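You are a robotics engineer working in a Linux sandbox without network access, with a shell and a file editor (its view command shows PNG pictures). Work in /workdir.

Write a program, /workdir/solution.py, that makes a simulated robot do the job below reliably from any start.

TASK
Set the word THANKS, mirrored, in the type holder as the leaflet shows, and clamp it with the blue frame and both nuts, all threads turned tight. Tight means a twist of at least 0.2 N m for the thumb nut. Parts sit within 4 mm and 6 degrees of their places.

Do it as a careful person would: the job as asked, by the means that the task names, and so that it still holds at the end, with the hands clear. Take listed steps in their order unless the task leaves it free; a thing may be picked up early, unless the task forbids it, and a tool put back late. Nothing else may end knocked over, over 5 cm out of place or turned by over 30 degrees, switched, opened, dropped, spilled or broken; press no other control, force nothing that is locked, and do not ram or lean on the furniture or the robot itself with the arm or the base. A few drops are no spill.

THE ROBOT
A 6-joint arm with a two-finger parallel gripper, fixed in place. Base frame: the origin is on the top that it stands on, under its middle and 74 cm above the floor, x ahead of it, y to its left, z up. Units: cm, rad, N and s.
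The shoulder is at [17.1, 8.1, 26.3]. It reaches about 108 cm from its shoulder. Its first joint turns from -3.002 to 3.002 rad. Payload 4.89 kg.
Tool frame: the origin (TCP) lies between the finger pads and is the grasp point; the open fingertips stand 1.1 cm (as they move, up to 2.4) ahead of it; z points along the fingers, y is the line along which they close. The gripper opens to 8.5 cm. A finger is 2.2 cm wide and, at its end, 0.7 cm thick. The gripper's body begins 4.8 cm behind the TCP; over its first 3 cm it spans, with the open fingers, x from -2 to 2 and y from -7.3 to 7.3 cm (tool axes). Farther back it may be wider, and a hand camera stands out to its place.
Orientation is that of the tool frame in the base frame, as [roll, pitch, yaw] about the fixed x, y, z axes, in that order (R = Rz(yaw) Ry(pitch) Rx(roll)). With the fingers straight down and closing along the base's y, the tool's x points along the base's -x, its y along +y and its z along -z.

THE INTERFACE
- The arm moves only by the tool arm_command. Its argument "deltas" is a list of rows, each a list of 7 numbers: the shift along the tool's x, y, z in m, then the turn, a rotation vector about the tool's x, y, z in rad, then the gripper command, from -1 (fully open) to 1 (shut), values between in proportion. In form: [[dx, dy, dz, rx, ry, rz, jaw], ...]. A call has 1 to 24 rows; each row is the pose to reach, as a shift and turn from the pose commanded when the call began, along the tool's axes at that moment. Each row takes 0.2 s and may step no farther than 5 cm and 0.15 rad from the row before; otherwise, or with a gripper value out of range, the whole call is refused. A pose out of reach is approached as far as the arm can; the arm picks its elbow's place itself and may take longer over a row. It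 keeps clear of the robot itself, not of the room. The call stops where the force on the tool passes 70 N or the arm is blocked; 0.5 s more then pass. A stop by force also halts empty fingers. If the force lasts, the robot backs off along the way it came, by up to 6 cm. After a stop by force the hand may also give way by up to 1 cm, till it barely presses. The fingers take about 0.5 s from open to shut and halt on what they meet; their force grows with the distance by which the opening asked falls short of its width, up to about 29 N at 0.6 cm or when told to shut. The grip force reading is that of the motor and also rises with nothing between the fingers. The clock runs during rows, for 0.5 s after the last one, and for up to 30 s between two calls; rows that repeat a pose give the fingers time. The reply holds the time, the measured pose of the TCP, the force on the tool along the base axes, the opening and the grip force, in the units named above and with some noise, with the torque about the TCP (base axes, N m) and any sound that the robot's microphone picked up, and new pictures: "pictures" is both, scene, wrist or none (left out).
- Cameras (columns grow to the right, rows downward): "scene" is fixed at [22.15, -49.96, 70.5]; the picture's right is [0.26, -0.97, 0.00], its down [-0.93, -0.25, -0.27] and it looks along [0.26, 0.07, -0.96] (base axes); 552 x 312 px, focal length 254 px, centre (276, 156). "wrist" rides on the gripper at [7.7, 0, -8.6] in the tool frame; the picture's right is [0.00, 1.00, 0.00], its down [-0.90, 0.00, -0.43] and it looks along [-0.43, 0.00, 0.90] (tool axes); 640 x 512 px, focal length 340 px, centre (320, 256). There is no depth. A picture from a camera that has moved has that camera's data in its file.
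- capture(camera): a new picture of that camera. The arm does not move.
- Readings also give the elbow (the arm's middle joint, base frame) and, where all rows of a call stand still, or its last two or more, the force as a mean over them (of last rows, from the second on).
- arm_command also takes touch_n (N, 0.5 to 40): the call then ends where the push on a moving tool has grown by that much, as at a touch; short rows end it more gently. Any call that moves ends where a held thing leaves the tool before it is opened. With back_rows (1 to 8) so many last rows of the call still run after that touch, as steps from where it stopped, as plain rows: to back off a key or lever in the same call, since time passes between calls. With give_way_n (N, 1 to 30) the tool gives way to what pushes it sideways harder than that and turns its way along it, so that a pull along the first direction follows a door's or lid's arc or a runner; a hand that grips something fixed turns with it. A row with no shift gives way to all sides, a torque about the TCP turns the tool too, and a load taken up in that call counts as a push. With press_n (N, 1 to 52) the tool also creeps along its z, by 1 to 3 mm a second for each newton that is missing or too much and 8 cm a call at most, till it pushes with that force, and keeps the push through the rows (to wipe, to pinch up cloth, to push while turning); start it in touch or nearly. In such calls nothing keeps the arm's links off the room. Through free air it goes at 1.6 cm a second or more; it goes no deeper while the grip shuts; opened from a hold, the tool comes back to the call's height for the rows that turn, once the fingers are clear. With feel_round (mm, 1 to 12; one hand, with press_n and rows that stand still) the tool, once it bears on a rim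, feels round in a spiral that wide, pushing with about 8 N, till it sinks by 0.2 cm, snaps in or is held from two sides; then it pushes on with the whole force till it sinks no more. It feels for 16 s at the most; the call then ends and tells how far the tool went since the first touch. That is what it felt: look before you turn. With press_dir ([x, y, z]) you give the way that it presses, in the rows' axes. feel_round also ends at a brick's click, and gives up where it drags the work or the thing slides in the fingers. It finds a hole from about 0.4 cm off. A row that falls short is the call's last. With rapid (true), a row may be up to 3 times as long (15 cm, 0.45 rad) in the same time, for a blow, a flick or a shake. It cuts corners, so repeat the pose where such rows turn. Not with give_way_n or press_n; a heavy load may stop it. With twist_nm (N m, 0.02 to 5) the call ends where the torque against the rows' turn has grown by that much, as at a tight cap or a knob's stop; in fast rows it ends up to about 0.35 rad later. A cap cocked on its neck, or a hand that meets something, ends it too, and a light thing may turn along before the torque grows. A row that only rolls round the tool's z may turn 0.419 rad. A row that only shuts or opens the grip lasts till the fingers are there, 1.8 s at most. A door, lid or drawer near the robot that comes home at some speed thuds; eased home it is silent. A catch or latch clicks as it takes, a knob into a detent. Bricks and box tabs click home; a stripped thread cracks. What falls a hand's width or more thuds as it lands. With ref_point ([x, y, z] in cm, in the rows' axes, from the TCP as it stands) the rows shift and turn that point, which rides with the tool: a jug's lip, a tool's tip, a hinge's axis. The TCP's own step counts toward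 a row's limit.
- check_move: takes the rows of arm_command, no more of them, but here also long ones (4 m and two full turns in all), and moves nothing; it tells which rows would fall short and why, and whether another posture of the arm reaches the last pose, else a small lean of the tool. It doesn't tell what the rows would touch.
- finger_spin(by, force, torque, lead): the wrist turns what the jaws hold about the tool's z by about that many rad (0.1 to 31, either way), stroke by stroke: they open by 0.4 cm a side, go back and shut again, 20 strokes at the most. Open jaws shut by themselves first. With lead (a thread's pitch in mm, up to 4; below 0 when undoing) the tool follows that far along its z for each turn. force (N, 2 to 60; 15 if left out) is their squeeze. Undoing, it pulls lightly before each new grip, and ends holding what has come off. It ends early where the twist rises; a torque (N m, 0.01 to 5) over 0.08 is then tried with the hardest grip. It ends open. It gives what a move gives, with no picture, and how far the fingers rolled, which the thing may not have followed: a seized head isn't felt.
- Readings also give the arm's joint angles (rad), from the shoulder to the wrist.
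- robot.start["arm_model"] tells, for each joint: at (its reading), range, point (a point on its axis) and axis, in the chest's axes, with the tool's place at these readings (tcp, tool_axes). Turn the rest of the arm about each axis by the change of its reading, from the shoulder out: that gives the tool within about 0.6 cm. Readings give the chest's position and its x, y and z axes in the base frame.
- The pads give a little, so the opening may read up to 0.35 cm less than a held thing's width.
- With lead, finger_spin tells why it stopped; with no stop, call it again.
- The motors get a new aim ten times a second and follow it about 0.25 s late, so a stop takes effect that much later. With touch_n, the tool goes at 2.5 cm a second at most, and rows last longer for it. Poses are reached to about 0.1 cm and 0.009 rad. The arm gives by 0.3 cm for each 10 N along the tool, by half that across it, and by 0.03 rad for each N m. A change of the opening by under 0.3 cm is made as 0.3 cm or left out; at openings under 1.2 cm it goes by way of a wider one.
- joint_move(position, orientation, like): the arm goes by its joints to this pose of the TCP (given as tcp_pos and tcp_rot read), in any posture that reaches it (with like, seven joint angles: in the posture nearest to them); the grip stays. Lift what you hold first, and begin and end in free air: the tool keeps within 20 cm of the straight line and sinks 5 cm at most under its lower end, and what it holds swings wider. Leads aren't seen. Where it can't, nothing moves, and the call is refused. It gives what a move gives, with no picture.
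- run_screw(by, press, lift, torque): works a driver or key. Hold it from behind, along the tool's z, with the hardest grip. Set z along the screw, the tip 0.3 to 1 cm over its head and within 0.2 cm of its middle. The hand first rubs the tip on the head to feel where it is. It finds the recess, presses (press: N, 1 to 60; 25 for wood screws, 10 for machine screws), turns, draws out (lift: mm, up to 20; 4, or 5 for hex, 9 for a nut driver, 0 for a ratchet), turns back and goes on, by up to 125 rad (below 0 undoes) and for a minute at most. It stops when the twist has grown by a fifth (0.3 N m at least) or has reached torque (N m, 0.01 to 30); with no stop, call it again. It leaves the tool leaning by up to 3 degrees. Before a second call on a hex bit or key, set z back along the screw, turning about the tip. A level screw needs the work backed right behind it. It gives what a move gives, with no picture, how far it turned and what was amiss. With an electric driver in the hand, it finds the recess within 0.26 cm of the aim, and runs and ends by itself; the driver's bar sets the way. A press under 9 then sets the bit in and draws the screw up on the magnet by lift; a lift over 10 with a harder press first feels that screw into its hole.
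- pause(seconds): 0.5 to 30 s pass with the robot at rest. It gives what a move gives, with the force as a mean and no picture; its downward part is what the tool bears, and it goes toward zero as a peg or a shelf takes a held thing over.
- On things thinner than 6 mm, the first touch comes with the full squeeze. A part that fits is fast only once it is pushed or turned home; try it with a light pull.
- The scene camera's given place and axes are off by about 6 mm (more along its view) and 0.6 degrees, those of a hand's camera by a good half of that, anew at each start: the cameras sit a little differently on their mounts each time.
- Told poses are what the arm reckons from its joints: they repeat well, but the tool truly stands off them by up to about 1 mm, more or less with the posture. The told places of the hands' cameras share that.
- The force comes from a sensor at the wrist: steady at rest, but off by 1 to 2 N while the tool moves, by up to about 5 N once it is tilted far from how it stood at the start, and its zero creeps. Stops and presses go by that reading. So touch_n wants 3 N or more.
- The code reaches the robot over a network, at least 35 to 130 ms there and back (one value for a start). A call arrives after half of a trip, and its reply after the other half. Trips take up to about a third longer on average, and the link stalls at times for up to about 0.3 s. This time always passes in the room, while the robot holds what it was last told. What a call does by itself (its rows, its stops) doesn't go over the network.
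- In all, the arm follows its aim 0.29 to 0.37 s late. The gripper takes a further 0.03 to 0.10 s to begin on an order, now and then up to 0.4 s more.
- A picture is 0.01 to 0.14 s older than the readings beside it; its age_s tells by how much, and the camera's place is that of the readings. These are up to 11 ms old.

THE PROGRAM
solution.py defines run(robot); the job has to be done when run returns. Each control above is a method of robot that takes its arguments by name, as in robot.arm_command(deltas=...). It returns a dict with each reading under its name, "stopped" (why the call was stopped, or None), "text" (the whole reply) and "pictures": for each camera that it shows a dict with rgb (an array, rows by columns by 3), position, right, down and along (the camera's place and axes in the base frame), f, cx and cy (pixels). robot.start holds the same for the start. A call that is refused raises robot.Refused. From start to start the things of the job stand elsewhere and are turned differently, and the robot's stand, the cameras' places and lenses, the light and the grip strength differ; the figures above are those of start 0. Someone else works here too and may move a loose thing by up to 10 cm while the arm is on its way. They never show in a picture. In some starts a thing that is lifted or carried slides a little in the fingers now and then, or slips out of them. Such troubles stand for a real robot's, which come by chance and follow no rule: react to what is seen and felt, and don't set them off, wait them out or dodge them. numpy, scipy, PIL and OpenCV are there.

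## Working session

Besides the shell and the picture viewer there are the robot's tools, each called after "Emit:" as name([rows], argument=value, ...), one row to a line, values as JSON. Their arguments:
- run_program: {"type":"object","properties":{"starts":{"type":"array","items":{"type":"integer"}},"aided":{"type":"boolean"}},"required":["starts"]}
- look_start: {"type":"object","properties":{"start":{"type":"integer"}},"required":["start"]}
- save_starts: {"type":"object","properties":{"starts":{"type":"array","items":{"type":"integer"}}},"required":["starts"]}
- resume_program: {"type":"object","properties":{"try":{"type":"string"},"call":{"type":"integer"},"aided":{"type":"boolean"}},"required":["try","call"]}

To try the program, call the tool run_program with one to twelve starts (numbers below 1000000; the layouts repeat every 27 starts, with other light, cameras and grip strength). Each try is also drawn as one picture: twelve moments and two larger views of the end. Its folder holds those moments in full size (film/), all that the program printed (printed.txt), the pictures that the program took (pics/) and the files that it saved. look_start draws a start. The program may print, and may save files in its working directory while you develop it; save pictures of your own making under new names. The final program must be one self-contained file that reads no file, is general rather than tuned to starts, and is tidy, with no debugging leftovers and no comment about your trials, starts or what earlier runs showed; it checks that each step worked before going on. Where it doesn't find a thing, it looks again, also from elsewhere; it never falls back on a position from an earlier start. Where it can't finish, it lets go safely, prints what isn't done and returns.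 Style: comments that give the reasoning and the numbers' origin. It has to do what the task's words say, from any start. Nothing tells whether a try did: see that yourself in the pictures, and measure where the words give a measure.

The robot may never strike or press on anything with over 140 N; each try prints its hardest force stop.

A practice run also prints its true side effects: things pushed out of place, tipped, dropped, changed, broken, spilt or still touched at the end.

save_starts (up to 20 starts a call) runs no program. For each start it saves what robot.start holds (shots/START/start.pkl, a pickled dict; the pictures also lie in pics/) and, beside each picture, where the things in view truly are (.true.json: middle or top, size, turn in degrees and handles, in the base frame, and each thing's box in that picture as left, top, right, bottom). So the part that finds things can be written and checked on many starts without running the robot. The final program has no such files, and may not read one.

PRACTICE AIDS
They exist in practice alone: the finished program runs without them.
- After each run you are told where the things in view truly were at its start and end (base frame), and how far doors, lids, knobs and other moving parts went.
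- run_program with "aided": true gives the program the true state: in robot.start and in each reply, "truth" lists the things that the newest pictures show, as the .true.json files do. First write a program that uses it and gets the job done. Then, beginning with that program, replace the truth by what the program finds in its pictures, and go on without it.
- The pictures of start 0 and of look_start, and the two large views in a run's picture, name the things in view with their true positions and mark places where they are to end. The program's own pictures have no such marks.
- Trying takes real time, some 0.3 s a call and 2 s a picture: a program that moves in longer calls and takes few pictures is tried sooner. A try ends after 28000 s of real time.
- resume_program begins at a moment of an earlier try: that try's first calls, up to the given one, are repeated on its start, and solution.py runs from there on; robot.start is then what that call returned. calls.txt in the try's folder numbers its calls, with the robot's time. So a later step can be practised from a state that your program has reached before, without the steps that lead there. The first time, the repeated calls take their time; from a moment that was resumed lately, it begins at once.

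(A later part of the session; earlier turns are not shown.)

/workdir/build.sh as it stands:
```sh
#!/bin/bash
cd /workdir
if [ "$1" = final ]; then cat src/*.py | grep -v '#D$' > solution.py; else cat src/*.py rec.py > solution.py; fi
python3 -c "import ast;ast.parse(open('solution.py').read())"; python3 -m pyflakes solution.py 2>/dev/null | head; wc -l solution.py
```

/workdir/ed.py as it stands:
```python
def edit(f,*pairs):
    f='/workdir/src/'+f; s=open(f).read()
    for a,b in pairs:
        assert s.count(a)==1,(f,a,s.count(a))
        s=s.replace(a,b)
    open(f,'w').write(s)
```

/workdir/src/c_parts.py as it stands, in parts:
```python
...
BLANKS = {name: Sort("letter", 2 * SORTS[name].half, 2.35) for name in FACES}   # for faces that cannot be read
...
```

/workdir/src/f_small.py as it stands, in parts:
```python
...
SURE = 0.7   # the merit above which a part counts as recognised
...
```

```bash
cd /workdir && cat src/f_small.py src/g_grips.py
```

```text
# ---------------------------------------------------------------- finding the small parts

FACE_CELL = 0.08


def face_pattern(sort):
    """The top of a letter as a small picture, rows along y: 1 on the face, 0 on its ground."""
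    size = np.round(np.array([sort.half, BODY_Y]) * 2 / FACE_CELL - 2).astype(int) // 2 * 2 + 1
    fine = np.zeros(size[::-1] * 8, np.uint8)
    lines = [np.round((line / FACE_CELL + size / 2) * 8 - 0.5).astype(np.int32) for line in sort.face]
    cv2.fillPoly(fine, lines, 255)
    small = cv2.resize(fine, tuple(map(int, size)), interpolation=cv2.INTER_AREA).astype(np.float32) / 255
    return cv2.GaussianBlur(small, (0, 0), 0.7)


PATTERNS = {name: face_pattern(sort) for name, sort in SORTS.items() if sort.face}


def face_picture(view, pose, size):
    """The plane of a letter's face as this view shows it.  The blue channel parts face from brass."""
    x, y = np.meshgrid(*[(np.arange(n) - (n - 1) / 2) * FACE_CELL for n in size])
    return view.sample(view.project(pose @ np.dstack([x, y, np.full(x.shape, FACE_Z)])))[..., 1:].mean(2)


def facing(views, pose, hiders=()):
    """The views that show the face of a letter at this pose, the best first."""
    centre = pose @ [0, 0, FACE_Z]
    merit = [(view.camera.p - centre) @ pose.R[:, 2] / norm(view.camera.p - centre) ** 2 for view in views]
    rim = pose @ np.c_[rectangle(0.8, 0.8), [FACE_Z] * 4]
    return [view for m, view in sorted(zip(merit, views), key=lambda pair: -pair[0])
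            if m * norm(view.camera.p - centre) > 0.35 and all(view.shows(p, hiders) for p in rim)]


def likeness(views, sort, pose):
    """How much the face seen at this pose is like the sort's, up to 1."""
    pattern = PATTERNS[sort.name]
    scores = [cv2.matchTemplate(face_picture(view, pose, np.add(pattern.shape[::-1], 2)), pattern,
                                cv2.TM_CCOEFF_NORMED).max() for view in facing(views, pose)[:3]]
    return float(np.mean(scores)) if scores else 0.0


def read_face(views, around, reach, yaws, hiders=()):
    """Look for a face within reach of a pose, in its plane.  Returns (likeness, pose) by letter."""
    views, size = facing(views, around, hiders)[:3], 2 * int((reach + BODY_Y) / FACE_CELL) + 1
    best = {name: (0.0, around) for name in PATTERNS}
    for yaw in yaws if views else ():
        pose = around @ flat(0, 0, 0, yaw)
        pictures = [face_picture(view, pose, (size, size)) for view in views]
        for name, pattern in PATTERNS.items():
            score = sum(cv2.matchTemplate(p, pattern, cv2.TM_CCOEFF_NORMED) for p in pictures) / len(views)
            _, top, _, cell = cv2.minMaxLoc(score)
            if top > best[name][0]:
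                best[name] = (top, pose @ flat(*(cell - (np.array(score.shape[::-1]) - 1) / 2) * FACE_CELL))
    return best


def part_mask(view, colour):
    """1 where a view shows a small part of this colour, -1 on table and board, else 0."""
    rest = ~(view.colours["green"] | view.colours["wood"])
    part = view.colours[colour] & rest
    if colour == "brass":   # a face has the colour of wood; its dark ground closes it in
        rest = cv2.morphologyEx(rest.astype(np.uint8), cv2.MORPH_CLOSE, np.ones((9, 9), np.uint8)) > 0
        rest &= ~view.colours["green"]
    return np.where(view.blocked, 0, part - 1.0 * ~rest).astype(np.float32)


# Ways in which a piece may lie, 20 to 30 degrees apart; half a turn about its own z changes nothing.
# On its side it is tilted by 90 degrees, on the edge of its foot by 103.
LEANS = [turn(*(deg(tilt) * np.array([np.cos(a), np.sin(a), 0])))
         for tilt, count in ((0, 1), (22, 4), (45, 4), (68, 6), (90, 6), (103, 4), (125, 4), (158, 4), (180, 1))
         for a in ring(2 * count)[:count]]


def outline_guesses(views, sort, point, count=8):
    """The poses near a point whose outlines best cover the part in all views."""
    cell, middle = 0.1, np.array([0, 0, 1.1])
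    steps = np.arange(-42, 43) * cell
    windows = []
    for view in views:
        away = (view.camera.p - point) / norm(view.camera.p - point)
        u = np.cross(view.camera.R[:, 1], away)
        axes = np.array([u / norm(u), np.cross(away, u) / norm(u), away])
        grid = point + np.dstack(np.meshgrid(steps, steps)) @ axes[:2]
        windows.append((view.camera.p, axes, view.sample(view.project(grid), part_mask(view, sort.colour))))
    guesses = []
    for R in (turn(z=yaw) @ lean for lean in LEANS for yaw in ring(30)):
        score, normal, right = 0.0, np.zeros((3, 3)), np.zeros(3)
        for eye, axes, mask in windows:
            shadow = np.zeros((49, 49), np.float32)
            for solid in sort.solids:
                q = (corners(solid) - middle) @ R.T @ axes.T
                q = q[:, :2] / (1 - q[:, 2:] / norm(eye - point)) / cell + 24
                cv2.fillConvexPoly(shadow, cv2.convexHull((q * 8).astype(np.int32)), 1, shift=3)
            _, top, _, at = cv2.minMaxLoc(cv2.matchTemplate(mask, shadow, cv2.TM_CCORR))
            score += top
            # The piece's middle is the point nearest to the rays through its outlines.
            ray = point + (np.array(at) - 18) * cell @ axes[:2] - eye
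            across = np.eye(3) - np.outer(ray, ray) / (ray @ ray)
            normal, right = normal + across, right + across @ eye
        centre = np.linalg.solve(normal + 1e-3 * np.eye(3), right + 1e-3 * point)
        guesses.append((score, Pose(centre - R @ middle, R)))
    chosen = []
    for _, pose in sorted(guesses, key=lambda g: -g[0]):
        if all(np.trace(pose.R.T @ other.R) < 2.8 for other in chosen):   # over 25 degrees apart
            chosen.append(pose)
            if len(chosen) == count:
                break
    return chosen


def outline_share(views, shape, pose):
    """How well the outline at this pose and the part's colour cover each other, up to 1."""
    shares = []
    for view in views:
        mask, solids = part_mask(view, shape.colour), placed(pose, shape.solids)
        inner, outer = view.cover(solids), view.cover(solids, 5)
        rim = outer & ~inner
        if inner.any() and rim.any():
            shares.append(1 - (mask[inner] < 0).mean() - (mask[rim] > 0).mean())
    return float(np.mean(shares)) if shares else 0.0


FREELY = np.array([0.3, 0.3, 0.3, 0.2, 0.2, 0.2])   # how far a guess may be off, any way
SURE = 0.7   # the merit above which a part counts as recognised


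def edge_share(views, shape, pose, hiders=()):
    """The share of a part's edges that the views show at this pose."""
    met = np.concatenate([Match(view, shape, pose, 2, hiders).agreement() for view in views])
    return float(met.mean()) if len(met) >= 20 else 0.0


def fitted(views, shape, guess, spread, hiders=()):
    """Fit a small part and judge it: by its edges, and by its face or else its outline."""
    pose, _ = fit(views, shape, guess, spread, (6, 4, 3, 2, 2), hiders)
    if shape.name in PATTERNS:
        other = likeness(views, shape, pose)
    else:
        other = outline_share(views, shape, pose)
    return Piece(shape, pose, (edge_share(views, shape, pose, hiders) + other) / 2)


def stood(views, piece, levels, hiders):
    """A piece that seems to stand nearly upright on a level does so exactly."""
    level = min(levels, key=lambda z: abs(z - piece.pose.p[2]))
    if piece.pose.tilt > deg(7) or abs(level - piece.pose.p[2]) > 0.3:
        return piece
    return fitted(views, piece.shape, piece.pose.levelled().at_height(level), lying(0.3, 0.1), hiders)


def best_of(pieces):
    return max(pieces, key=lambda piece: piece.merit, default=None)


def likely_letters(reading):
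    """The two letters that a face is most like, if it is like any."""
    ranked = sorted(reading.items(), key=lambda item: -item[1][0])[:2]
    return [(SORTS[name], pose) for name, (score, pose) in ranked if score > 0.5]


def examine_letter(views, point, levels, hiders):
    """The letter near a point, from close views.  Most stand upright on a known level, some
    lean.  A face turned sideways mirrors the table too dimly to be read, and gives a blank."""
    found = [fitted(views, sort, guess, lying(0.3, 0.1), hiders) for level in levels
             for sort, guess in likely_letters(read_face(views, flat(*point[:2], level), 1.8, ring(60), hiders))]
    if found and best_of(found).merit > SURE:
        return best_of(found)
    middling = BLANKS["K"]
    rough = [fitted(views, middling, guess, FREELY, hiders) for guess in outline_guesses(views, middling, point)]
    yaws = np.add.outer([0, np.pi], deg([-18, -12, -6, 0, 6, 12, 18])).ravel()
    for pose in (piece.pose for piece in rough if piece.pose.tilt < deg(60)):
        for sort, guess in likely_letters(read_face(views, pose, 0.6, yaws, hiders)):
            found.append(fitted(views, sort, fit(views, sort, guess, FREELY, (6, 4, 3, 3), hiders)[0], FREELY, hiders))
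    if not found or best_of(found).merit < SURE:
        found = [fitted(views, blank, piece.pose, FREELY, hiders)
                 for piece in sorted(rough, key=lambda piece: -piece.merit)[:4] for blank in BLANKS.values()]
    return stood(views, best_of(found), levels, hiders)


def examine_spacer(views, point, levels, hiders):
    """The black spacer shows little but its outline, so of poses that fit about equally
    well, one in which it can lie still is taken."""
    sort = SORTS["spacer"]
    found = [stood(views, fitted(views, sort, guess, FREELY, hiders), levels, hiders)
             for guess in outline_guesses(views, sort, point)]
    return max(found, key=lambda piece: piece.merit + 0.05 * (abs(piece.pose.R[2, [0, 2]]).max() > np.cos(deg(6))))


def examine_nut(views, point, levels, hiders):
    found = []
    for level in levels:
        guess, _ = fit(views, NUT, flat(*point[:2], level), lying(0.8, 1e-4), (20, 14, 10, 8), hiders)
        found.append(fitted(views, NUT, guess, lying(0.3, 1e-4), hiders))
    if best_of(found).merit < SURE:   # it may lean on something
        for piece in list(found):
            guess, _ = fit(views, NUT, piece.pose, FREELY, (12, 10, 8, 8, 6), hiders)
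            found.append(stood(views, fitted(views, NUT, guess, FREELY, hiders), levels, hiders))
    return best_of(found)


def examine_steel(views, point, levels, hiders):
    """A nut may look as dark as the spacer, and the spacer's top as light as a nut."""
    nut = examine_nut(views, point, levels, hiders)
    return nut if nut.merit > 0.78 else best_of([nut, examine_spacer(views, point, levels, hiders)])


def examine_frame(views, point, levels, hiders):
    top = TopView(views, hiders)
    _, guess = top.search(FRAME_LOOKS, ring(120)[:60], np.linalg.norm(top.places - point[:2], axis=2) < 14)
    found = []
    for level in (0, FRAME_LAID, 2.5):
        pose, _ = fit(views, FRAME, guess.at_height(level), [1, 1, 1, 0.1, 0.1, 0.1], (24, 16, 12, 8, 6, 4, 3, 2), hiders)
        if pose.tilt < deg(1.5) and abs(pose.p[2] - level) < 0.2:
            pose, _ = fit(views, FRAME, pose.levelled().at_height(level), lying(0.3, 0.02), (4, 3, 2), hiders)
        found.append(Piece(FRAME, pose, fit(views, FRAME, pose, lying(0.01, 1e-4), (2,), hiders)[1]))
    return best_of(found)


# ---------------------------------------------------------------- choosing grips

LIFT = 5.0     # a grip is approached from this far above
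TRAVEL = 3.6   # hand and load travel above this height, which clears all but the leaflet
GAP = 0.15     # the least room beside a finger; neighbours count as larger by the same


class Grip:
    """The tool's pose in a part's frame.  The fingers close along the part's y turned by
    `yaw`, lean by `pitch` about that line, and end on either side of `tip`."""

    def __init__(self, tip, yaw, pitch, width, cost=0.0):
        R = fingers_down(yaw) @ turn(y=pitch)
        self.pose, self.width, self.cost = Pose(tip - R[:, 2] * fingertip(width), R), width, cost


def setting_grips(shape):
    """The grips by which a part can be set in the holder."""
    if shape is FRAME:   # 2.4 off the middle, the camera looks straight down through a stud's hole
        return [Grip([x * np.cos(yaw), 0, z], yaw, 0, shape.width, z + 0.1 * abs(x - 2.4))
                for x in (2.4, 0, -2.4) for z in (0.05, 0.2) for yaw in ring(2)]
    if shape is NUT:     # the fingertips clear of the frame; from the handle's side the holder is seen best
        return [Grip([0, 0, z], yaw, 0, shape.width, z + abs(yaw - np.pi / 2))
                for z in (0.45, 0.7) for yaw in (np.pi / 2, np.pi / 4, 0.75 * np.pi, 0, np.pi)]
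    # Above the foot, and shifted so that the 2.2 wide fingers stay 0.15 short of the neighbour.
    return [Grip([1.25 - shape.half, 0, z], yaw, 0, shape.width, z + 0.05 * yaw)
            for z in (0.85, 1.15, 1.4) for yaw in ring(2)]


@functools.lru_cache(None)
def moving_grips(shape):
    """All grips in which the pads cover a good part of two opposite sides."""
    if shape is FRAME:
        return []
    # A pair of sides: the closing line's yaw, their half length, their heights, the width between.
    if shape is NUT:
        sides = [(yaw, 0.15, 0, shape.top, shape.width) for yaw in ring(12)]
    else:   # across the body, where the pads have to miss the foot; across the foot; across the flanks
        sides = [(yaw, shape.half, FOOT_HIGH + 0.2, shape.top, 2 * BODY_Y) for yaw in ring(2)]
        sides += [(yaw, shape.half, 0, FOOT_HIGH, 2 * FOOT_Y) for yaw in ring(2)]
        sides += [(yaw, BODY_Y, 0, shape.top, 2 * shape.half) for yaw in ring(2, np.pi / 2)]
    grips = []
    for (yaw, half, low, high, width), pitch in itertools.product(sides, ring(48)):
        u, z = np.reshape(np.meshgrid(np.linspace(-half, half, 13), np.linspace(0, high, 24)), (2, -1))
        side, R = np.c_[u * np.cos(yaw), u * np.sin(yaw), z], fingers_down(yaw) @ turn(y=pitch)
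        whole = 2 * half * (high - low) if shape is not NUT else 3.0
        for shift, depth in itertools.product((0, 0.4, -0.4, 0.8, -0.8, 1.2, -1.2), (0.7, 0.35, 0, -0.3)):
            tip = UP * (low + high) / 2 + R @ [shift, 0, depth]
            q = (side - tip) @ R
            covered = (abs(q[:, 0]) < 1.1) & (q[:, 2] < 0)
            area = whole * covered[z >= low].mean()
            if area > min(0.33 * whole, 0.9) and not covered[z < low].any():
                grips.append(Grip(tip, yaw, pitch, width, 0.8 / area + 0.1 * abs(shift)))
    return grips


def resting_poses(shape):
    """The ways in which a part lies still on the table, upright first."""
    turns = [np.eye(3)]
    if isinstance(shape, Sort):
        turns += [turn(y=deg(90 * s)) for s in (1, -1)] + [turn(x=deg(103 * s)) for s in (1, -1)]
    points = np.vstack([corners(solid) for solid in shape.solids])
    return [Pose(-UP * (points @ R[2]).min(), R) for R in turns]


def slant(tool):
    """The angle between the fingers and straight down."""
    return np.pi - tool.tilt


def off_table(tool, width):
    """A quick first test: the hand points downward and is clear of the table."""
    if slant(tool) > deg(67):
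        return False
    hand = hand_balls(round(width, 1))
    return (hand[:, :3] @ tool.R[2] + tool.p[2] - hand[:, 3]).min() > GAP


def above(tool, distance):
    """Backed out of a grip: upward, but square to the line along which the fingers close."""
    way = UP - tool.R[:, 1] * tool.R[2, 1]
    return tool.shifted(way * distance / norm(way))


def opening_for(tool, width, room):
    """An opening with which the fingers can get into and out of a grip, or None."""
    if room.clearance(tool, width) > GAP:
        for opening in (width + 1.7, width + 0.9):
            if all(room.clearance(above(tool, d), opening) > GAP for d in (0, LIFT, 0.6, 1.3, 2.2, 3.5)):
                return opening
    return None


Plan = collections.namedtuple("Plan", "grip pose opening stop")


def plan_grip(piece, setting, room, places, crowding):
    """How to take a piece: by one of the `setting` grips if it can be, else by a grip in
    which it is put down at a better `stop`, on one of the free `places`.  The plan's pose
    is the piece's, turned as the grip needs it.  None if there is no way."""
    shape, rests = piece.shape, resting_poses(piece.shape)
    stops = [[flat(*place, 0, yaw) @ rest for place in places for yaw in ring(8)] for rest in rests]

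    def cost(grip, tool):
        # Middling angles of the last joint leave room to correct the aim.
        return grip.cost + crowding(tool, grip.width) + 0.5 * max(abs(Posture(tool).wrist[2]) - 2.6, 0)

    @functools.lru_cache(None)
    def plan(pose, moves):
        if moves == 0:
            options = [(grip, pose @ flat(0, 0, 0, yaw)) for grip in setting for yaw in shape.turns]
            for grip, turned in sorted(options, key=lambda o: cost(o[0], o[1] @ o[0].pose)):
                opening = opening_for(turned @ grip.pose, grip.width, room)
                if opening:
                    return Plan(grip, turned, opening, None)
            return None
        way_in = functools.lru_cache(None)(lambda grip: opening_for(pose @ grip.pose, grip.width, room))
        options = []
        for grip in moving_grips(shape):
            tool = pose @ grip.pose
            if off_table(tool, grip.width):
                options += [(cost(grip, tool) + slant(tool) ** 2 + slant(rest @ grip.pose) ** 2, grip, ends)
                            for rest, ends in zip(rests, stops if moves > 1 else stops[:1])
                            if off_table(rest @ grip.pose, grip.width)]
        for _, grip, ends in sorted(options, key=lambda o: o[0]):
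            for stop in sorted(ends, key=lambda end: abs(Posture(end @ grip.pose).wrist[2])) if way_in(grip) else ():
                if opening_for(stop @ grip.pose, grip.width, room) and plan(stop, moves - 1):
                    return Plan(grip, pose, way_in(grip), stop)
        return None

    return plan(piece.pose, 0) or plan(piece.pose, 1) or plan(piece.pose, 2) or plan(piece.pose, 3)
```

```bash
cd /workdir && cat src/h_bench.py
```

```text
# ---------------------------------------------------------------- knowing the bench

# From here the hand camera sees the whole table: x, y, z, the camera's side, and a lean away from it.
SURVEY = [(26, -58, 32, 0, 0.35), (22, -68, 30, 0, 0), (27, -22, 30, 0, 0), (44, -22, 30, 0.4, 0),
          (44, -60, 30, 0, 0), (38, -75, 30, 2.0, 0.25), (16, -78, 30, 1.57, 0.25)]
OVER_ALL = 27.5     # the leaflet, the tallest thing, is 26.5 high
WIDE_BERTH = 1.3    # kept from the leaflet, which the lightest touch would shift
LIKELY = 0.25       # a spot of this rank is worth a close look

Spot = collections.namedtuple("Spot", "rank colour point")
# By colour: how a spot is examined, in how many views, from what distance.
CLOSE_LOOKS = dict(brass=(examine_letter, 2, 8.5), dark=(examine_steel, 3, 8.5), grey=(examine_steel, 3, 8.5),
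                   blue=(examine_frame, 3, 20))


def akin(colour, other):
    return CLOSE_LOOKS[colour] == CLOSE_LOOKS[other]


class Bench:
    """What is known of the table, and the moves and looks that keep it known."""

    def __init__(self, robot):
        self.arm, self.mount, self.table_tint = Arm(robot), TOLD_MOUNT, None
        self.holder = self.board = self.leaflet = self.frame_rest = None
        self.loose = []      # pieces that lie about
        self.spots = []      # places where the last views suggest more of them
        self.set = []        # pieces in the holder, in its frame
        self.held = None     # the piece in the fingers, in the tool's frame
        self.grip = None     # how it was taken
        self.missed = {}     # by name: where a piece was when it went missing
        self.surveys, self.lowest, self.holder_sure = 0, OVER_ALL, False

    # ---- obstacles

    def tall(self, margin=WIDE_BERTH):
        return grown([(self.leaflet @ pose, solid) for pose, solid in LEAFLET_SOLIDS], margin) if self.leaflet else []

    def large(self):
        things = (self.holder, HOLDER.solids), (self.board, BOARD.solids), (self.frame_rest, REST_SOLIDS)
        return [(pose, solid) for pose, solids in things if pose for solid in solids]

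    def set_solids(self):
        return [solid for piece in self.set for solid in piece.carried_by(self.holder).solids]

    def solids(self, but=None, margin=WIDE_BERTH):
        small = [solid for piece in self.loose if piece is not but for solid in piece.solids] + self.set_solids()
        small += [(flat(*spot.point[:2]), box(1.6, 1.6, (0, 3))) for spot in self.spots if spot.rank > LIKELY]
        small += [(Pose(place), box(1, 1, 1)) for place in self.arm.stalls]
        return self.tall(margin) + self.large() + grown(small, GAP)

    def hiders(self, point=None):
        """What may stand between the camera and the table, or a part at this point."""
        solids = self.tall(0)[:1] + [(Pose(), PEDESTAL)]
        if point is not None:
            solids += self.set_solids() + grown(placed(self.holder, HOLDER.solids), -0.1)
            solids += [solid for piece in self.loose if 1.5 < norm(piece.centre - point) < 9 for solid in piece.solids]
        return solids

    def crowding(self, tool, width):
        """A cost for fingers that come down close to anything, known or not."""
        outside = tool @ [[0, side * (width / 2 + 2), fingertip(width)] for side in (1, -1)]
        return sum(0.3 * max(1 - self.floor_room[self.map.cell(point)], 0) for point in outside)

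    def free_places(self, count=3):
        """Bare spots of the table near the holder and at a handy reach, for putting things down."""
        places, taken = self.map.places, [piece.centre for piece in self.loose] + [spot.point for spot in self.spots]
        reach = np.linalg.norm(places - SHOULDER[:2], axis=2)
        room, chosen = np.minimum(self.table_room, self.map.depth_in(~self.map.covered(self.tall(7)))), []
        for point in taken:
            room = np.minimum(room, np.linalg.norm(places - point[:2], axis=2) - 1.5)
        for _ in range(count):
            merit = np.minimum(room, 6.5) - 0.02 * np.linalg.norm(places - self.holder.p[:2], axis=2)
            merit -= 0.2 * np.maximum(abs(reach - 62) - 14, 0)
            chosen.append(places[np.unravel_index(merit.argmax(), merit.shape)])
            room = room * (np.linalg.norm(places - chosen[-1], axis=2) > 9)
        return chosen

    # ---- moving

    def move(self, target, step, **options):
        """A straight move that minds the held piece.  Tells whether a touch ended it."""
        stopped = self.arm.line(target, step, **options)
        if self.held:
            if stopped:
                self.arm.wait()
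            if self.arm.opening < 0.8:   # no part is taken by less than 1.2
                piece, self.held = self.held.carried_by(self.arm.tool), None
                self.arm.line(self.arm.tool.shifted(UP * 3))
                self.miss(piece, "slipped out of the fingers")
        if stopped and not options:
            raise Mishap("the arm was stopped on its way")
        return bool(stopped)

    def rise(self):
        """Straight up, till the fingers are over everything.  Where that would bring the
        elbow to the mast, the wrist leans outward on the way."""
        start, room = self.arm.tool, Room([])
        ends = [tool_from_wrist(start.at_height(max(start.p[2], 33)).p, Posture(start).wrist + [pitch, 0, 0])
                for pitch in (0, 0.15, 0.3, 0.45)]
        self.move(max(ends, key=lambda end: min(room.clearance(end, WIDE), 2.5)), 3.0)

    def travel_room(self):
        return Room(self.solids(), self.lowest)

    def go(self, target):
        """Through free air to a pose above the things."""
        room, load = self.travel_room(), np.zeros((0, 3))
        if self.held:
            load = np.vstack([pose @ corners(solid) for pose, solid in self.held.solids])
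        way = route(self.arm.tool, target, lambda tool: room.clearance(tool, self.arm.opening, load))
        if not way:
            raise Mishap("no clear way for the arm")
        for pose in way:
            self.move(pose, 3.0 if self.held else 4.5)

    # ---- looking

    def look(self):
        self.arm.wait(2, pictures="wrist")
        view = View(self.arm.reply["pictures"]["wrist"], self.arm.tool, self.arm.opening, self.mount)
        if self.table_tint is not None:
            view.colours = colours(view.image, self.table_tint)
        return view

    def look_from(self, poses):
        """Views from those of the poses that are free."""
        views, room = [], self.travel_room()
        self.arm.set_opening(WIDE)
        for pose in poses:
            if room.clearance(pose, WIDE) > 0.6:
                self.go(pose)
                views.append(self.look())
        return views

    def look_at(self, point, count, distance=8.5, before=(), facing=np.zeros(3)):
        """Views with the point that far ahead of the TCP, each from a new side, and as
        near as can be to the way `facing`."""
        views, room, poses = list(before), self.travel_room(), []
        for wrist in itertools.product((0, 0.2, -0.2, 0.45, -0.45), (0, 0.25, -0.25, 0.5, -0.5), ring(12, -2.88)):
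            R = tool_from_wrist(point, wrist).R
            poses.append(tool_from_wrist(point - R @ [4.3 - 0.45 * distance, 0, distance], wrist))

        def way(camera):
            return (camera.p - point) / norm(camera.p - point)

        def cost(pose):
            seen_from = way(pose @ self.mount)
            alike = max((seen_from @ way(view.camera) - np.cos(deg(40)) for view in views), default=0)
            rolling = abs(Posture(pose).wrist[2] - Posture(self.arm.tool).wrist[2])
            return 1.5 * slant(pose) + 0.15 * rolling + 10 * max(alike, 0) - 4 * seen_from @ facing

        for _ in range(count):
            free = (pose for pose in sorted(poses, key=cost) if room.clearance(pose, WIDE) > 0.7
                    and not hidden(point[None], (pose @ self.mount).p, self.tall(1))[0])
            views += self.look_from(itertools.islice(free, 1))
        return views

    def survey(self):
        """Look over the whole table, each time from other places, and find the large things."""
        shift, turning = [([0, 0], 0), ([4, 3], 0.5), ([-3, 5], -0.5)][self.surveys % 3]
        views = self.look_from(Pose([x + shift[0], y + shift[1], z], fingers_down(yaw + turning) @ turn(y=-lean))
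                               for x, y, z, yaw, lean in SURVEY)
        self.surveys += 1
        self.table_tint = table_tint(views)
        for view in views:
            view.colours = colours(view.image, self.table_tint)
        top = TopView(views)
        self.on_table = top.table()
        self.leaflet = self.find(top, LEAFLET, LEAFLET_LOOKS, 5) or self.leaflet
        top = TopView(views, self.hiders())
        holder = self.find(top, HOLDER, HOLDER_LOOKS, 0)
        self.holder, self.holder_sure = holder or self.holder, bool(holder)
        # The board is nearly square; only its edges tell which way round it lies.
        self.board = self.find(top, BOARD, BOARD_LOOKS, 0, turns=(0, np.pi / 2)) or self.board
        return top

    def find(self, top, shape, looks, margin, level=0.0, turns=(0,)):
        """A large thing's pose, or None.  True matches score over 0.8, others under 0.6."""
        score, guess = top.search(looks, ring(120), self.on_table > margin)
        fits = [fit(top.views, shape, guess @ flat(0, 0, level, yaw), lying(1.5, 0.1), (12, 8, 6, 4, 3), top.hiders)
                for yaw in turns]
        note("find", shape.name, round(score, 2), [round(q, 2) for _, q in fits])  #D
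        return max(fits, key=lambda f: f[1])[0] if score > 0.62 else None

    def draw_map(self, views):
        """Note where the table is bare, and where small parts seem to lie."""
        self.map = top = TopView(views, self.hiders())
        self.table_room = top.depth_in(top.share("green", 0) > 0.4)
        self.floor_room = top.depth_in(self.floor(top) > 0.4)
        self.loose = [piece for piece in self.loose if piece.shape not in BLANKS.values()]   # worth a new look
        self.spots = []
        self.note_spots(top)

    def floor(self, top):
        board = top.covered(placed(self.board, BOARD.solids), 0.5) if self.board else 0
        return np.maximum(top.share("green", 0), top.share("wood", BOARD_FLOOR) * board).astype(np.float32)

    def note_spots(self, top):
        known = self.loose + [piece.carried_by(self.holder) for piece in self.set]
        taken = [piece.centre for piece in known if piece.shape is not FRAME]
        never = top.covered(self.tall(0)[1:2] + [(Pose(), PEDESTAL)], 0.6) | (self.on_table < 0)
        never |= top.covered(placed(self.holder, HOLDER.solids[:1]))   # the handle
        # Holder and frame have such colours of their own, so a spot on them comes last.
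        frame = [solid for piece in self.loose if piece.shape is FRAME for solid in piece.solids]
        doubtful = top.covered(placed(self.holder, HOLDER.solids) + frame, 0.8)
        found = [Spot(rank * (0.3 if doubtful[top.cell(point)] else 1), colour, point)
                 for colour in ("brass", "dark", "grey") for rank, point in top.spots(colour, self.floor(top))
                 if not never[top.cell(point)]]
        found, self.spots = sorted(found + self.spots, key=lambda spot: -spot.rank), []
        for spot in found:
            others = taken + [other.point for other in self.spots if akin(other.colour, spot.colour)]
            if all(norm((spot.point - other)[:2]) > 2 for other in others):
                self.spots.append(spot)

    def take_stock(self):
        """Find the large things, calibrate the camera on holder and frame, and map the table."""
        self.rise()
        for attempt in range(3):
            top = self.survey()
            frame = self.find(top, FRAME, FRAME_LOOKS, 0, FRAME_LAID)
            note("survey", self.holder, frame, self.leaflet, self.board)  #D
            if not (self.holder_sure and frame) or (attempt < 2 and not (self.leaflet and self.board)):
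                continue
            self.lowest = TRAVEL
            close = self.look_from(tool_from_wrist(self.holder.p + UP * 14, [0, 0, roll]) for roll in (-2.3, -0.8, 0.8, 2.3))
            views = top.views + close
            self.mount, (self.holder, frame) = calibrate(views, [(HOLDER, self.holder), (FRAME, frame)])
            met = [fit([view], HOLDER, self.holder, lying(0.01, 1e-4), (2,))[1] for view in close]
            note("calibrated", TOLD_MOUNT.step_to(self.mount), np.round(met, 2), self.holder)  #D
            if len(met) > 1 and min(met) > 0.45:
                break
        else:
            raise Trouble("the holder and the frame were not both found")
        self.frame_rest, self.loose = frame.at_height(0), [Piece(FRAME, frame, 1.0)]
        self.refit(views)
        self.draw_map(views)

    def refit(self, views):
        """Leaflet and board once more: close views place the edges that are near to a part best."""
        if self.leaflet:
            self.leaflet = fit(views, LEAFLET, self.leaflet, lying(0.5, 0.02), (8, 6, 4, 3))[0]
        if self.board:
            self.board = fit(views, BOARD, self.board, lying(0.3, 0.01), (8, 6, 4, 3), self.hiders())[0]

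    def survey_again(self):
        for _ in range(3):
            top = self.survey()
            if self.holder_sure:
                self.draw_map(top.views)
                return top
        raise Trouble("the holder was not found again")

    # ---- the small parts

    def miss(self, piece, why):
        """Give up what is known of a piece, and the present try."""
        self.loose = [other for other in self.loose if other is not piece]
        self.missed[piece.name] = piece.centre
        raise Mishap(f"the {piece.name} {why}")

    def examine(self, spot):
        """Take a close look at a spot and note what lies there."""
        self.spots = [other for other in self.spots if other is not spot]
        method, count, distance = CLOSE_LOOKS[spot.colour]
        views, hiders = self.look_at(spot.point, count, distance), self.hiders(spot.point)
        if len(views) < 2:
            return
        levels = [0.0, BOARD_FLOOR]
        if distance_to(self.holder.inv() @ spot.point, box(12.5, 3, 9)) < 0:
            levels += [PLATE_TOP, NUT_SEAT]
        piece = method(views, spot.point, levels, hiders)
        if piece.shape in BLANKS.values() and piece.merit > 0.5:   # its ends show best how it lies
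            for side in (1, -1):
                views = self.look_at(piece.centre, 1, before=views, facing=side * piece.pose.R[:, 2])
            piece = method(views, piece.centre, levels, hiders)
        note("examined", spot.colour, round(spot.rank, 2), piece)  #D
        # A letter that stands and cannot be read may be a spare one, and is left alone.
        if piece.merit > 0.6 and (piece.shape not in BLANKS.values() or piece.merit > SURE and piece.pose.tilt > 0.1):
            self.refit(views)
            self.loose = [other for other in self.loose if norm(other.centre - piece.centre) > 1.2] + [piece]
            self.spots = [other for other in self.spots if norm((other.point - piece.centre)[:2]) > 2]

    def examine_round(self, piece):
        """Examine the likely spots that may be in the way of the fingers at a piece."""
        while spots := [spot for spot in self.spots if spot.rank > LIKELY and norm(spot.point - piece.centre) < 6.5]:
            self.examine(spots[0])

    def known(self, shape):
        return best_of([piece for piece in self.loose if piece.shape is shape])

    def locate(self, shape):
        """A loose part: from what is known, from a look round the place where it went
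        missing, or from new surveys.  For a letter, it may be a blank that has to be
        stood up before it can be read."""
        last = self.missed.pop(shape.name, self.missed.pop("letter", None))

        def promise(spot):   # nothing gets much over 10 cm from where it was
            return spot.rank * (4 if last is not None and norm(spot.point - last) < 13 else 1)

        for search in range(3):
            if search:
                top = self.survey_again()
                if shape is FRAME:
                    last = top.search(FRAME_LOOKS, ring(120)[:60], self.on_table > 0)[1].p
            elif last is not None and shape is not FRAME:
                self.note_spots(TopView(self.look_at(np.r_[last[:2], 1.5], 3, 18), self.hiders()))
            if shape is FRAME and last is not None:
                self.examine(Spot(1.0, "blue", np.r_[last[:2], 1.5]))
            for _ in range(11):
                spots = [spot for spot in self.spots
                         if akin(spot.colour, shape.colour) and promise(spot) > LIKELY / (1 + 2 * search)]
                if self.known(shape) or self.known(BLANKS.get(shape.name)) or not spots:
                    break
                self.examine(max(spots, key=promise))
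            blanks = [piece for piece in self.loose if piece.shape in BLANKS.values() and shape.name in BLANKS]
            if self.known(shape) or blanks:
                return self.known(shape) or min(blanks, key=lambda piece: abs(piece.shape.half - shape.half))
        raise Trouble(f"the {shape.name} was not found")
```

```bash
cd /workdir && cat src/i_job.py; cat rec.py
```

```text
# ---------------------------------------------------------------- handling parts

HOVER = 4.3   # a carried part's underside on arriving: above the studs and the set letters


class Hand(Bench):
    """Taking parts up, seeing how they sit in the fingers, and putting them down."""
    midway = 0.0   # the tool's y at which the camera finds the middle between the pads
    expected = None

    def pick(self, piece, plan):
        shape, arm = piece.shape, self.arm
        arm.set_opening(plan.opening)
        self.go(above(plan.pose @ plan.grip.pose, LIFT))
        # A last look: it sharpens the aim, and the piece may have been moved meanwhile.
        views, hiders = [self.look()], self.hiders(piece.centre)
        pose, bold = fit(views, shape, plan.pose, lying(0.3, 0.08), (8, 6, 4, 3, 2), hiders)
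        note("hover", piece.name, round(bold, 2), round(edge_share(views, shape, pose, hiders), 2), plan.pose.step_to(pose))  #D
        if max(bold, edge_share(views, shape, pose, hiders)) < 0.5:
            self.miss(piece, "is no longer where it was seen")
        tool = pose @ plan.grip.pose
        self.move(above(tool, 2.5), 2.0)
        touched = self.move(tool, 0.6, touch_n=7)
        if not touched:
            arm.settle(tool)
            arm.set_opening(0)
        note("gripped", touched, arm.opening, plan.grip.width)  #D
        if touched or abs(arm.opening - plan.grip.width) > 0.3:
            arm.set_opening(plan.opening)
            self.move(above(tool, LIFT), 1.5)
            self.miss(piece, "could not be gripped")
        self.loose.remove(piece)
        self.held, self.grip = Piece(shape, (arm.tool.inv() @ pose).shifted([0, self.midway, 0])), plan.grip
        # Where its middle should be in the tool's frame, and within how much: parts slide downward, if at all.
        self.expected = self.held.centre, np.array([0.06, 1.0, 0.12])
        self.move(above(tool, LIFT), 1.2)

    def aim(self, pose):
        """The tool's pose that brings the held part to this one."""
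        return pose @ self.held.pose.inv()

    def let_go(self, lift=LIFT):
        """Open a little and draw back.  Returns the piece where it was left."""
        piece, self.held = self.held.carried_by(self.arm.tool), None
        self.arm.set_opening(self.arm.opening + 1.1)
        self.move(above(self.arm.tool, lift), 1.2)
        return piece

    def put_down(self, stop):
        self.go(above(self.aim(stop), LIFT))
        if not self.move(above(self.aim(stop), 0.5), 0.5, touch_n=4):
            self.move(self.aim(stop).shifted(-0.5 * UP), 0.12, touch_n=4)
        note("put down", stop.step_to(self.arm.tool @ self.held.pose))  #D
        piece = Piece(self.held.shape, stop, 1.0)
        if piece.shape in BLANKS.values() and stop.tilt < 0.1:   # now it can be read
            self.spots.append(Spot(2.0, "brass", piece.centre))
        else:
            self.loose.append(piece)
        self.let_go()

    def put_aside(self):
        """Put the held piece down on a free place, the frame back on its rest."""
        shape, room = self.held.shape, self.travel_room()
        # Straight up first: the piece may be in the holder, and deeper than it seems.
        self.move(self.arm.tool.shifted(UP * max(HOVER + 2.5 - (self.arm.tool @ self.held.centre)[2], 0)), 0.8)
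        if shape is FRAME:
            stops = [self.frame_rest @ flat(0, 0, FRAME_LAID, yaw) for yaw in FRAME.turns]
        else:
            rest = min(resting_poses(shape), key=lambda rest: slant(self.aim(rest)))
            stops = [flat(*place, 0, yaw) @ rest for place in self.free_places() for yaw in ring(8)]
        stops = [stop for stop in stops if room.clearance(above(self.aim(stop), LIFT), self.arm.opening) > 0.3]
        if not stops:
            raise Trouble(f"there is no place to put the {shape.name} down")
        self.put_down(min(stops, key=lambda stop: norm(self.arm.tool.step_to(self.aim(stop)) * [1, 1, 1, 3, 3, 3])))

    def fetch(self, shape, seat):
        """Take a part in a grip by which it can be set at `seat`, in the holder's frame.
        One that lies badly, or at the edge of reach, is first put down in a better place."""
        for _ in range(7):
            piece = self.locate(shape)
            self.examine_round(piece)
            piece, plan = self.known(shape) or piece, None
            for margin in (WIDE_BERTH, 0.5):
                over_seat = Room(self.tall(margin))
                setting = [grip for grip in setting_grips(piece.shape) if all(
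                    over_seat.clearance(above(self.holder @ seat @ grip.pose, d), grip.width) > 0.3 for d in (0, 4))]
                room = Room(self.solids(piece, margin))
                plan = plan or plan_grip(piece, setting, room, self.free_places(), self.crowding)
            if not plan:
                self.miss(piece, "lies where the fingers cannot get at it")
            note("plan", piece, "slant", round(np.degrees(slant(plan.pose @ plan.grip.pose))), plan.grip.width, plan.opening, plan.stop)  #D
            self.pick(piece, plan)
            if plan.stop:
                self.put_down(plan.stop)
            elif piece.shape is shape:
                return
            else:
                self.put_aside()
        raise Mishap(f"the {shape.name} did not come to stand well")

    def see_held(self, view):
        """Measure the held part.  Flat pads leave it free only to slide and to pitch between them."""
        shape, tool = self.held.shape, view.tool
        spread, hiders = np.array([0.3, 0.1, 0.15, 0.02, 0.1, 0.02]), self.set_solids()

        def tried(step):
            about = tool @ Pose(self.held.centre)
            guess = about.nudged(step) @ about.inv() @ tool @ self.held.pose
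            return Piece(shape, *fit([view], shape, guess, spread, (6, 4, 3, 2), hiders, tool.R))

        seen = tried(np.zeros(6))
        if seen.merit < 0.7:
            slides = itertools.product((-0.6, -0.3, 0, 0.3, 0.6), [0], (0, 0.4, 0.8), [0], (-0.2, 0, 0.2), [0])
            seen = best_of([seen] + [tried(np.array(step)) for step in slides])
        taken = tool @ self.grip.pose.inv()
        slid = taken.step_to(seen.pose)
        note("held", shape.name, round(seen.merit, 2), slid)  #D
        if seen.merit < 0.45 or norm(slid[:3]) > 0.8 or norm(slid[3:]) > deg(7):
            raise Mishap(f"the {shape.name} has shifted in the fingers")
        if shape is not FRAME and norm(slid[3:]) < deg(2.5):   # on a small part, this much is noise
            seen = Piece(shape, *fit([view], shape, Pose(seen.pose.p, taken.R), spread * [1, 1, 1, 1e-3, 1e-3, 1e-3],
                                     (4, 3, 2), hiders, tool.R))
        self.held = seen.carried_by(tool.inv())
        if shape is not FRAME:
            # One picture tells a small part's distance only within 0.25; what is expected settles the rest.
            (centre, doubt), ray = self.expected, (self.held.centre - self.mount.p) / norm(self.held.centre - self.mount.p)
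            along = (centre - self.held.centre) @ (ray / doubt ** 2) / (ray @ (ray / doubt ** 2) + 0.25 ** -2)
            self.held = self.held.carried_by(Pose(along * ray))
            note("  in hand", self.held.centre - centre, round(along, 2))  #D
        self.midway += 0.25 * (self.held.centre[1] - self.midway)
        if isinstance(shape, Sort) and (seen.pose.inv() @ tool @ [0, 0, 1.5])[0] - 1.1 < -shape.half:
            raise Mishap(f"the fingers stand out beside the {shape.name}")

    def check_spacer(self):
        """Of the black spacer in the fingers, the camera sees two sharp edges, and only
        against the table: the near one of its foot and the far one of its top.  They tell
        whether it sits as it was taken."""
        view = self.look()
        piece = self.held.carried_by(view.tool)
        near = np.sign((piece.pose.inv() @ view.camera.p)[0]) * (piece.shape.half - 0.04)   # less the bevel
        misses = []
        for x, z in ((near, 0.04), (-near, piece.shape.top - 0.04)):
            edge = np.array([[x, y, z, 0, 1, 0] for y in np.linspace(-0.7, 0.7, 9)])
            match = Match(view, Shape("edge", [], bold=[edge]), piece.pose, 8)
            misses.append(np.median(match.miss) if match.weight.sum() > 4 else 99)
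        note("spacer", np.array(misses))  #D
        # A pixel is 0.04 cm; a pixel more between the edges is 2 degrees of pitch.
        if max(np.abs(misses)) > 3 or abs(misses[0] - misses[1]) > 2:
            raise Mishap("the spacer has shifted in the fingers")

    def see_holder(self, view, more=()):
        """Measure the holder in the same picture; it is loose and may have been shifted."""
        hiders = self.set_solids() + list(more)
        if self.held:
            hiders += self.held.carried_by(view.tool).solids
        shape = FRAMED if any(piece.shape is FRAME for piece in self.set) else HOLDER
        pose, met = fit([view], shape, self.holder, lying(0.3, 0.02), (8, 6, 4, 3, 2), hiders)
        note("holder", round(met, 2), self.holder.step_to(pose)[[0, 1, 5]] * [1, 1, 57.3])  #D
        self.holder_sure = met > 0.45
        if not self.holder_sure:
            raise Mishap("the holder is no longer where it was seen")
        self.holder = pose


# ---------------------------------------------------------------- the job

PITCH = 1.0    # mm, the studs' M6 thread
SNUG = 0.08    # N m, the most that finger_spin gives with its light grip
TIGHT = 0.22   # the 0.2 N m asked for, and the reading's noise
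AMPLE = 0.28   # not much beyond this, the pads slip on the nut


class Job(Hand):
    """The steps of the leaflet."""

    def at(self, x, z, y=0.0):
        """The tool's pose that brings the held part to this place in the holder's frame."""
        return self.aim(self.holder @ Pose([x, y, z]))

    def where(self):
        """The held part's place in the holder's frame."""
        return (self.holder.inv() @ self.arm.tool @ self.held.pose).p

    def line_up(self, x, z, see_part=True):
        """Bring the held part over its place, by pictures that show it together with the holder."""
        for _ in range(4):
            if self.move(self.at(x, z), 0.6, touch_n=5):
                self.move(self.at(x, HOVER), 1.0)
                raise Mishap(f"the {self.held.name} met something above its place")
            view = self.look()
            if see_part:
                self.see_held(view)
            self.see_holder(view)
            if norm(self.where() - [x, 0, z]) < 0.2:
                break
        self.arm.settle(self.at(x, z))

    def lower(self, x, y, seat, rim):
        """Go down till the part bears on something, and tell whether that is its seat.  If
        it stands on the rim instead, that shows how deep it sits in the fingers."""
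        self.move(self.at(x, seat - 0.4, y), 0.1, touch_n=4)
        note("lowered", self.where() - [x, y, seat], self.arm.reply["force"])  #D
        height = self.where()[2]
        if height < seat + 0.43:   # a part that has slid in the fingers bears early; the rim is 0.6 higher at least
            return True
        if abs(height - rim) < 0.4:
            self.held = self.held.carried_by(Pose([0, 0, height - rim - 0.05]))   # it eases off by 0.05
            self.expected = self.held.centre, np.array([0.3, 1.0, 0.04])
        self.move(self.at(x, rim + 0.4, y), 0.4)
        return False

    def close_up(self, x, z):
        """Slide the held part towards the S till the row is tight, which it should be at x."""
        for push in (3, 5):
            self.move(self.at(x - 0.3, z), 0.05, touch_n=push)
            note("closed up", self.where() - [x, 0, z], self.arm.reply["force"])  #D
            if self.where()[0] < x + 0.12:
                break

    def leave(self, place):
        """Let the held part go and see that it has stayed at its place."""
        piece = self.let_go(3.5)
        view = self.look()
        self.see_holder(view, piece.solids)
        pose, met = fit([view], piece.shape, self.holder @ place, lying(0.2, 0.02), (6, 4, 3, 2), self.set_solids())
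        off = (self.holder @ place).step_to(pose)
        note("left", piece.name, round(met, 2), off)  #D
        if met < 0.4 or norm(off[:2]) > 0.4:
            if piece.shape is not FRAME:
                self.spots.append(Spot(1.0, piece.shape.colour, piece.centre))
            self.miss(piece, "does not sit in its place")
        self.set.append(Piece(piece.shape, self.holder.inv() @ pose))

    def set_sort(self, sort):
        """The pocket is 0.2 longer than the row.  Each letter goes down beside its place and
        is slid up to the others, so that all of this play is left for the spacer."""
        x = ROW_X[sort.name]
        self.fetch(sort, Pose([x, 0, POCKET_FLOOR]))
        is_letter = bool(sort.face)
        if not is_letter:
            room = self.travel_room()
            self.go(max((self.at(x, HOVER, y) for y in (-5.5, 5.5)), key=lambda tool: min(room.clearance(tool, 2.2), 0.5)
                        + min(self.floor_room[self.map.cell(tool @ [-3.5, 0, 6])], 2)))
            self.check_spacer()
        self.go(self.at(x + 0.5, HOVER))
        self.line_up(x + 0.5, HOVER, is_letter)
        for y in (0, 0.05, -0.05, 0.1, -0.1):   # the pocket is 0.1 wider than the foot
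            self.line_up(x + 0.4, PLATE_TOP + 0.3, is_letter)
            down_at = x + 0.4
            if not is_letter:   # feel for the T, and go down along its flank
                self.close_up(x, PLATE_TOP + 0.2)
                down_at = self.where()[0] + 0.05
            self.arm.settle(self.at(down_at, PLATE_TOP + 0.2, y))
            if self.lower(down_at, y, POCKET_FLOOR, PLATE_TOP):
                if is_letter:
                    self.close_up(x, self.where()[2] + 0.04)
                return self.leave(Pose([self.where()[0], 0, POCKET_FLOOR]))
        self.move(self.at(x + 0.4, HOVER), 1.0)
        raise Mishap(f"the {sort.name} did not go into the pocket")

    def set_frame(self):
        """The window has 0.06 of play round the letters; if it catches, try a little aside."""
        self.fetch(FRAME, Pose([0, 0, FRAME_SEAT]))
        self.go(self.at(0, HOVER + 0.3))
        self.line_up(0, HOVER + 0.3)
        for x, y in ((0, 0), (0, 0.06), (0, -0.06), (0.07, 0), (-0.07, 0)):
            self.line_up(0, 3.65)
            self.arm.settle(self.at(x, 3.65, y))
            if self.lower(x, y, FRAME_SEAT, STUD_TOP):
                return self.leave(Pose([0, 0, FRAME_SEAT]))
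        self.move(self.at(0, HOVER + 0.3), 1.0)
        raise Mishap("the frame did not go over the letters")

    def run_down(self, gap):
        """Spin the nut between the fingers till it meets the frame, about `gap` below it."""
        self.held, lowest = None, self.arm.tool.p[2] - gap - 0.15
        for _ in range(4):
            self.arm.spin(31.0, SNUG, PITCH)
            note("spin", self.arm.tool.p, self.arm.reply["text"][-90:].replace("\n", "; "))  #D
            if self.arm.reply["stopped"] or self.arm.tool.p[2] < lowest:
                break

    def twist(self):
        """Turn the nut between the fingers with the full grip, and tell the highest twist that it
        stood.  Slipping pads hold best in brisk strokes and as they pass a flat of its rim; the
        flats are 0.52 rad apart, so strokes of 0.41 rad end at all points of one in turn."""
        arm, twists = self.arm, []
        arm.wait()
        zero = arm.reply["moment"][2]
        arm.set_opening(0)
        while len(twists) < 6 and max(twists, default=0) < AMPLE:
            arm.send([arm.tool.nudged([0, 0, 0, 0, 0, 0.41])])
            twists.append(arm.reply["moment"][2] - zero)
        note("twist", np.array(twists + [0] * (len(twists) == 6)), arm.reply["gripper_force"])  #D
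        arm.set_opening(NUT.width + 1.3)
        return max(twists)

    def set_nut(self, x):
        self.fetch(NUT, Pose([x, 0, NUT_SEAT]))
        self.go(self.at(x, HOVER))
        self.line_up(x, HOVER)
        self.line_up(x, STUD_TOP + 0.3)
        touched, first = self.move(self.at(x, NUT_START - 0.4), 0.1, touch_n=4), self.where()[2]
        if touched and first > NUT_START + 0.2:   # the stud's point leads the nut only from 0.1 off
            self.arm.wait(6, press_n=8, feel_round=3)
        note("lowered", round(first - NUT_START, 2), self.where() - [x, 0, NUT_START], self.arm.reply["force"])  #D
        if not touched or self.where()[2] > max(NUT_START + 0.35, first - 0.4):
            raise Mishap("the nut did not go on its stud")
        self.set.append(Piece(NUT, Pose([x, 0, NUT_SEAT])))
        self.run_down(NUT_START - NUT_SEAT)
        self.move(above(self.arm.tool, 4.0), 1.2)

    def tighten(self, x):
        """See whether a nut is down on the frame, turn it on, and tell whether it is tight."""
        room, place = self.travel_room(), self.holder @ Pose([x, 0, NUT_SEAT])
        grips = [grip for grip in setting_grips(NUT) if room.clearance(above(place @ grip.pose, 4), 4) > 0.5]
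        if not grips:
            raise Trouble("the fingers cannot get at a nut")
        self.arm.set_opening(NUT.width + 1.3)
        self.go(above(place @ grips[0].pose, 4))
        view = self.look()
        self.see_holder(view)
        place = self.holder @ Pose([x, 0, NUT_SEAT])
        pose, met = fit([view], NUT, place, [0.05, 0.05, 0.4, 1e-4, 1e-4, 1e-4], (10, 8, 6, 4, 3, 2))
        note("nut", round(met, 2), place.step_to(pose))  #D
        if met < 0.5:
            raise Mishap("a nut is not seen on its stud")
        # The last joint starts far enough back for all strokes.
        tool = tool_from_wrist(pose @ grips[0].pose.p, [0, 0, -1.2])
        self.go(above(tool, 4))
        if self.move(tool, 0.6, touch_n=7):
            self.move(above(tool, 4), 1.2)
            raise Mishap("the fingers met something beside a nut")
        self.arm.settle(tool)
        gap = pose.p[2] - NUT_SEAT
        tight = gap < 0.25 and self.twist() > TIGHT
        if not tight:
            self.run_down(gap)
        self.move(above(self.arm.tool, 4.0), 1.2)
        return tight

    def tighten_both(self):
        slack = STUDS
        for _ in range(4):
            slack = [(name, x) for name, x in slack if not self.tighten(x)]
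        if slack:
            raise Trouble(f"the nut by the {slack[0][0]} was not felt to be tight")

    def attempt(self, step, *arguments):
        """Do a step; after a mishap, put things in order and begin it anew."""
        for _ in range(10):
            try:
                if self.held:
                    self.put_aside()
                if self.holder and not self.holder_sure:
                    self.survey_again()
                return step(*arguments)
            except Mishap as mishap:
                print(f"Trying again: {mishap}.")
                last = mishap
        raise Trouble(last)

    def withdraw(self):
        """Leave nothing in the fingers, and take the hand up and away."""
        try:
            if self.held:
                self.put_aside()
        except Trouble:
            if self.held:
                self.arm.line(self.arm.tool.at_height(0), 0.3, touch_n=4)
                self.let_go()
        if self.holder:
            self.look_at(self.holder.p, 1, 20)


def run(robot):
    job = Job(robot)
    steps = [("finding the parts", job.take_stock)]
    steps += [(f"setting the {name}", job.set_sort, SORTS[name]) for name in ROW]
    steps += [("laying the frame on", job.set_frame)]
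    steps += [(f"screwing on the nut by the {name}", job.set_nut, x) for name, x in STUDS]
    steps += [("tightening the nuts", job.tighten_both)]
    try:
        while steps:
            note("STEP", steps[0][0], job.arm.reply["t"])  #D
            job.attempt(*steps[0][1:])
            steps.pop(0)
        print("THANKS is set and clamped, and both nuts are tight.")
    except (Trouble, robot.Refused) as trouble:
        print(f"Stopped, because {trouble}.  Not done: {', '.join(step[0] for step in steps)}.")
    try:
        job.withdraw()
    except (Trouble, robot.Refused) as trouble:
        print(f"The hand could not be taken away, because {trouble}.")


# ---- development recorder
import pickle as _pk
_R=[None]
def _fmt(a):
    if isinstance(a,Piece): return '%s@%s m%.2f'%(a.name,_fmt(a.pose),a.merit)
    if isinstance(a,Pose): return '(%.1f,%.1f,%.2f y%.0f t%.0f)'%(*a.p,np.degrees(a.yaw),np.degrees(a.tilt))
    if isinstance(a,np.ndarray):
        if a.shape==(6,): a=a*[1,1,1,57.3,57.3,57.3]
        return '['+' '.join('%.2f'%x for x in a)+']'
    return str(a)
_log=open('notes.txt','w')
def note(*a):
    _log.write('%d '%_R[0].n+' '.join(_fmt(x) for x in a)+'\n'); _log.flush()
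_print=print
def print(*a):
    note('PRINT',*a); _print(*a)
class _Rec:
    def __init__(s,r): s.r=r; s.n=0; s.start=r.start; s.Refused=r.Refused
    def __getattr__(s,name):
        f=getattr(s.r,name)
        def g(**kw):
            if s.n>2000: raise RuntimeError('watchdog')
            out=f(**kw); s.n+=1
            for k in out:
                if k.startswith('out of reach'): note('SHORT',out[k],out['tcp_pos'])
            if out.get('stopped') and 'as was asked' not in out['stopped']: note('STOPPED',out['stopped'],out.get('tcp_pos'),out.get('opening'))
            if out.get('pictures') and 'tcp_pos' in out:
                d=dict(out); j=_J[0]; d['mount']=(j.mount.p,j.mount.R); d['tint']=j.table_tint
                d['holder']=j.holder and (j.holder.p,j.holder.R); d['held']=j.held and (j.held.name,j.held.pose.p,j.held.pose.R)
                _pk.dump(d,open(f'v{s.n:04d}.pkl','wb'))
            return out
        return g
_J=[None]; _run=run; _init=Job.__init__
def _i(self,robot): _init(self,robot); _J[0]=self
Job.__init__=_i
def run(robot):
    _R[0]=_Rec(robot)
    try: _run(_R[0])
    except Exception:
        import traceback; note('CRASH',traceback.format_exc()); raise
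```

```bash
cd /workdir && cat > /tmp/e.py <<'EOF'
exec(open('ed.py').read())
edit('h_bench.py',("""        # A letter that stands and cannot be read may be a spare one, and is left alone.
        if piece.merit > 0.6 and (piece.shape not in BLANKS.values() or piece.merit > SURE and piece.pose.tilt > 0.1):
""","""        # A blank has only its outline to go by, which other things meet by up to 0.72.  One that
        # stands and still cannot be read may be a spare letter, and is left alone.
        if piece.merit > 0.74 and piece.pose.tilt > 0.1 if piece.shape in BLANKS.values() else piece.merit > 0.6:
"""))
EOF
python3 /tmp/e.py && ./build.sh
```

```text
1936 solution.py
```

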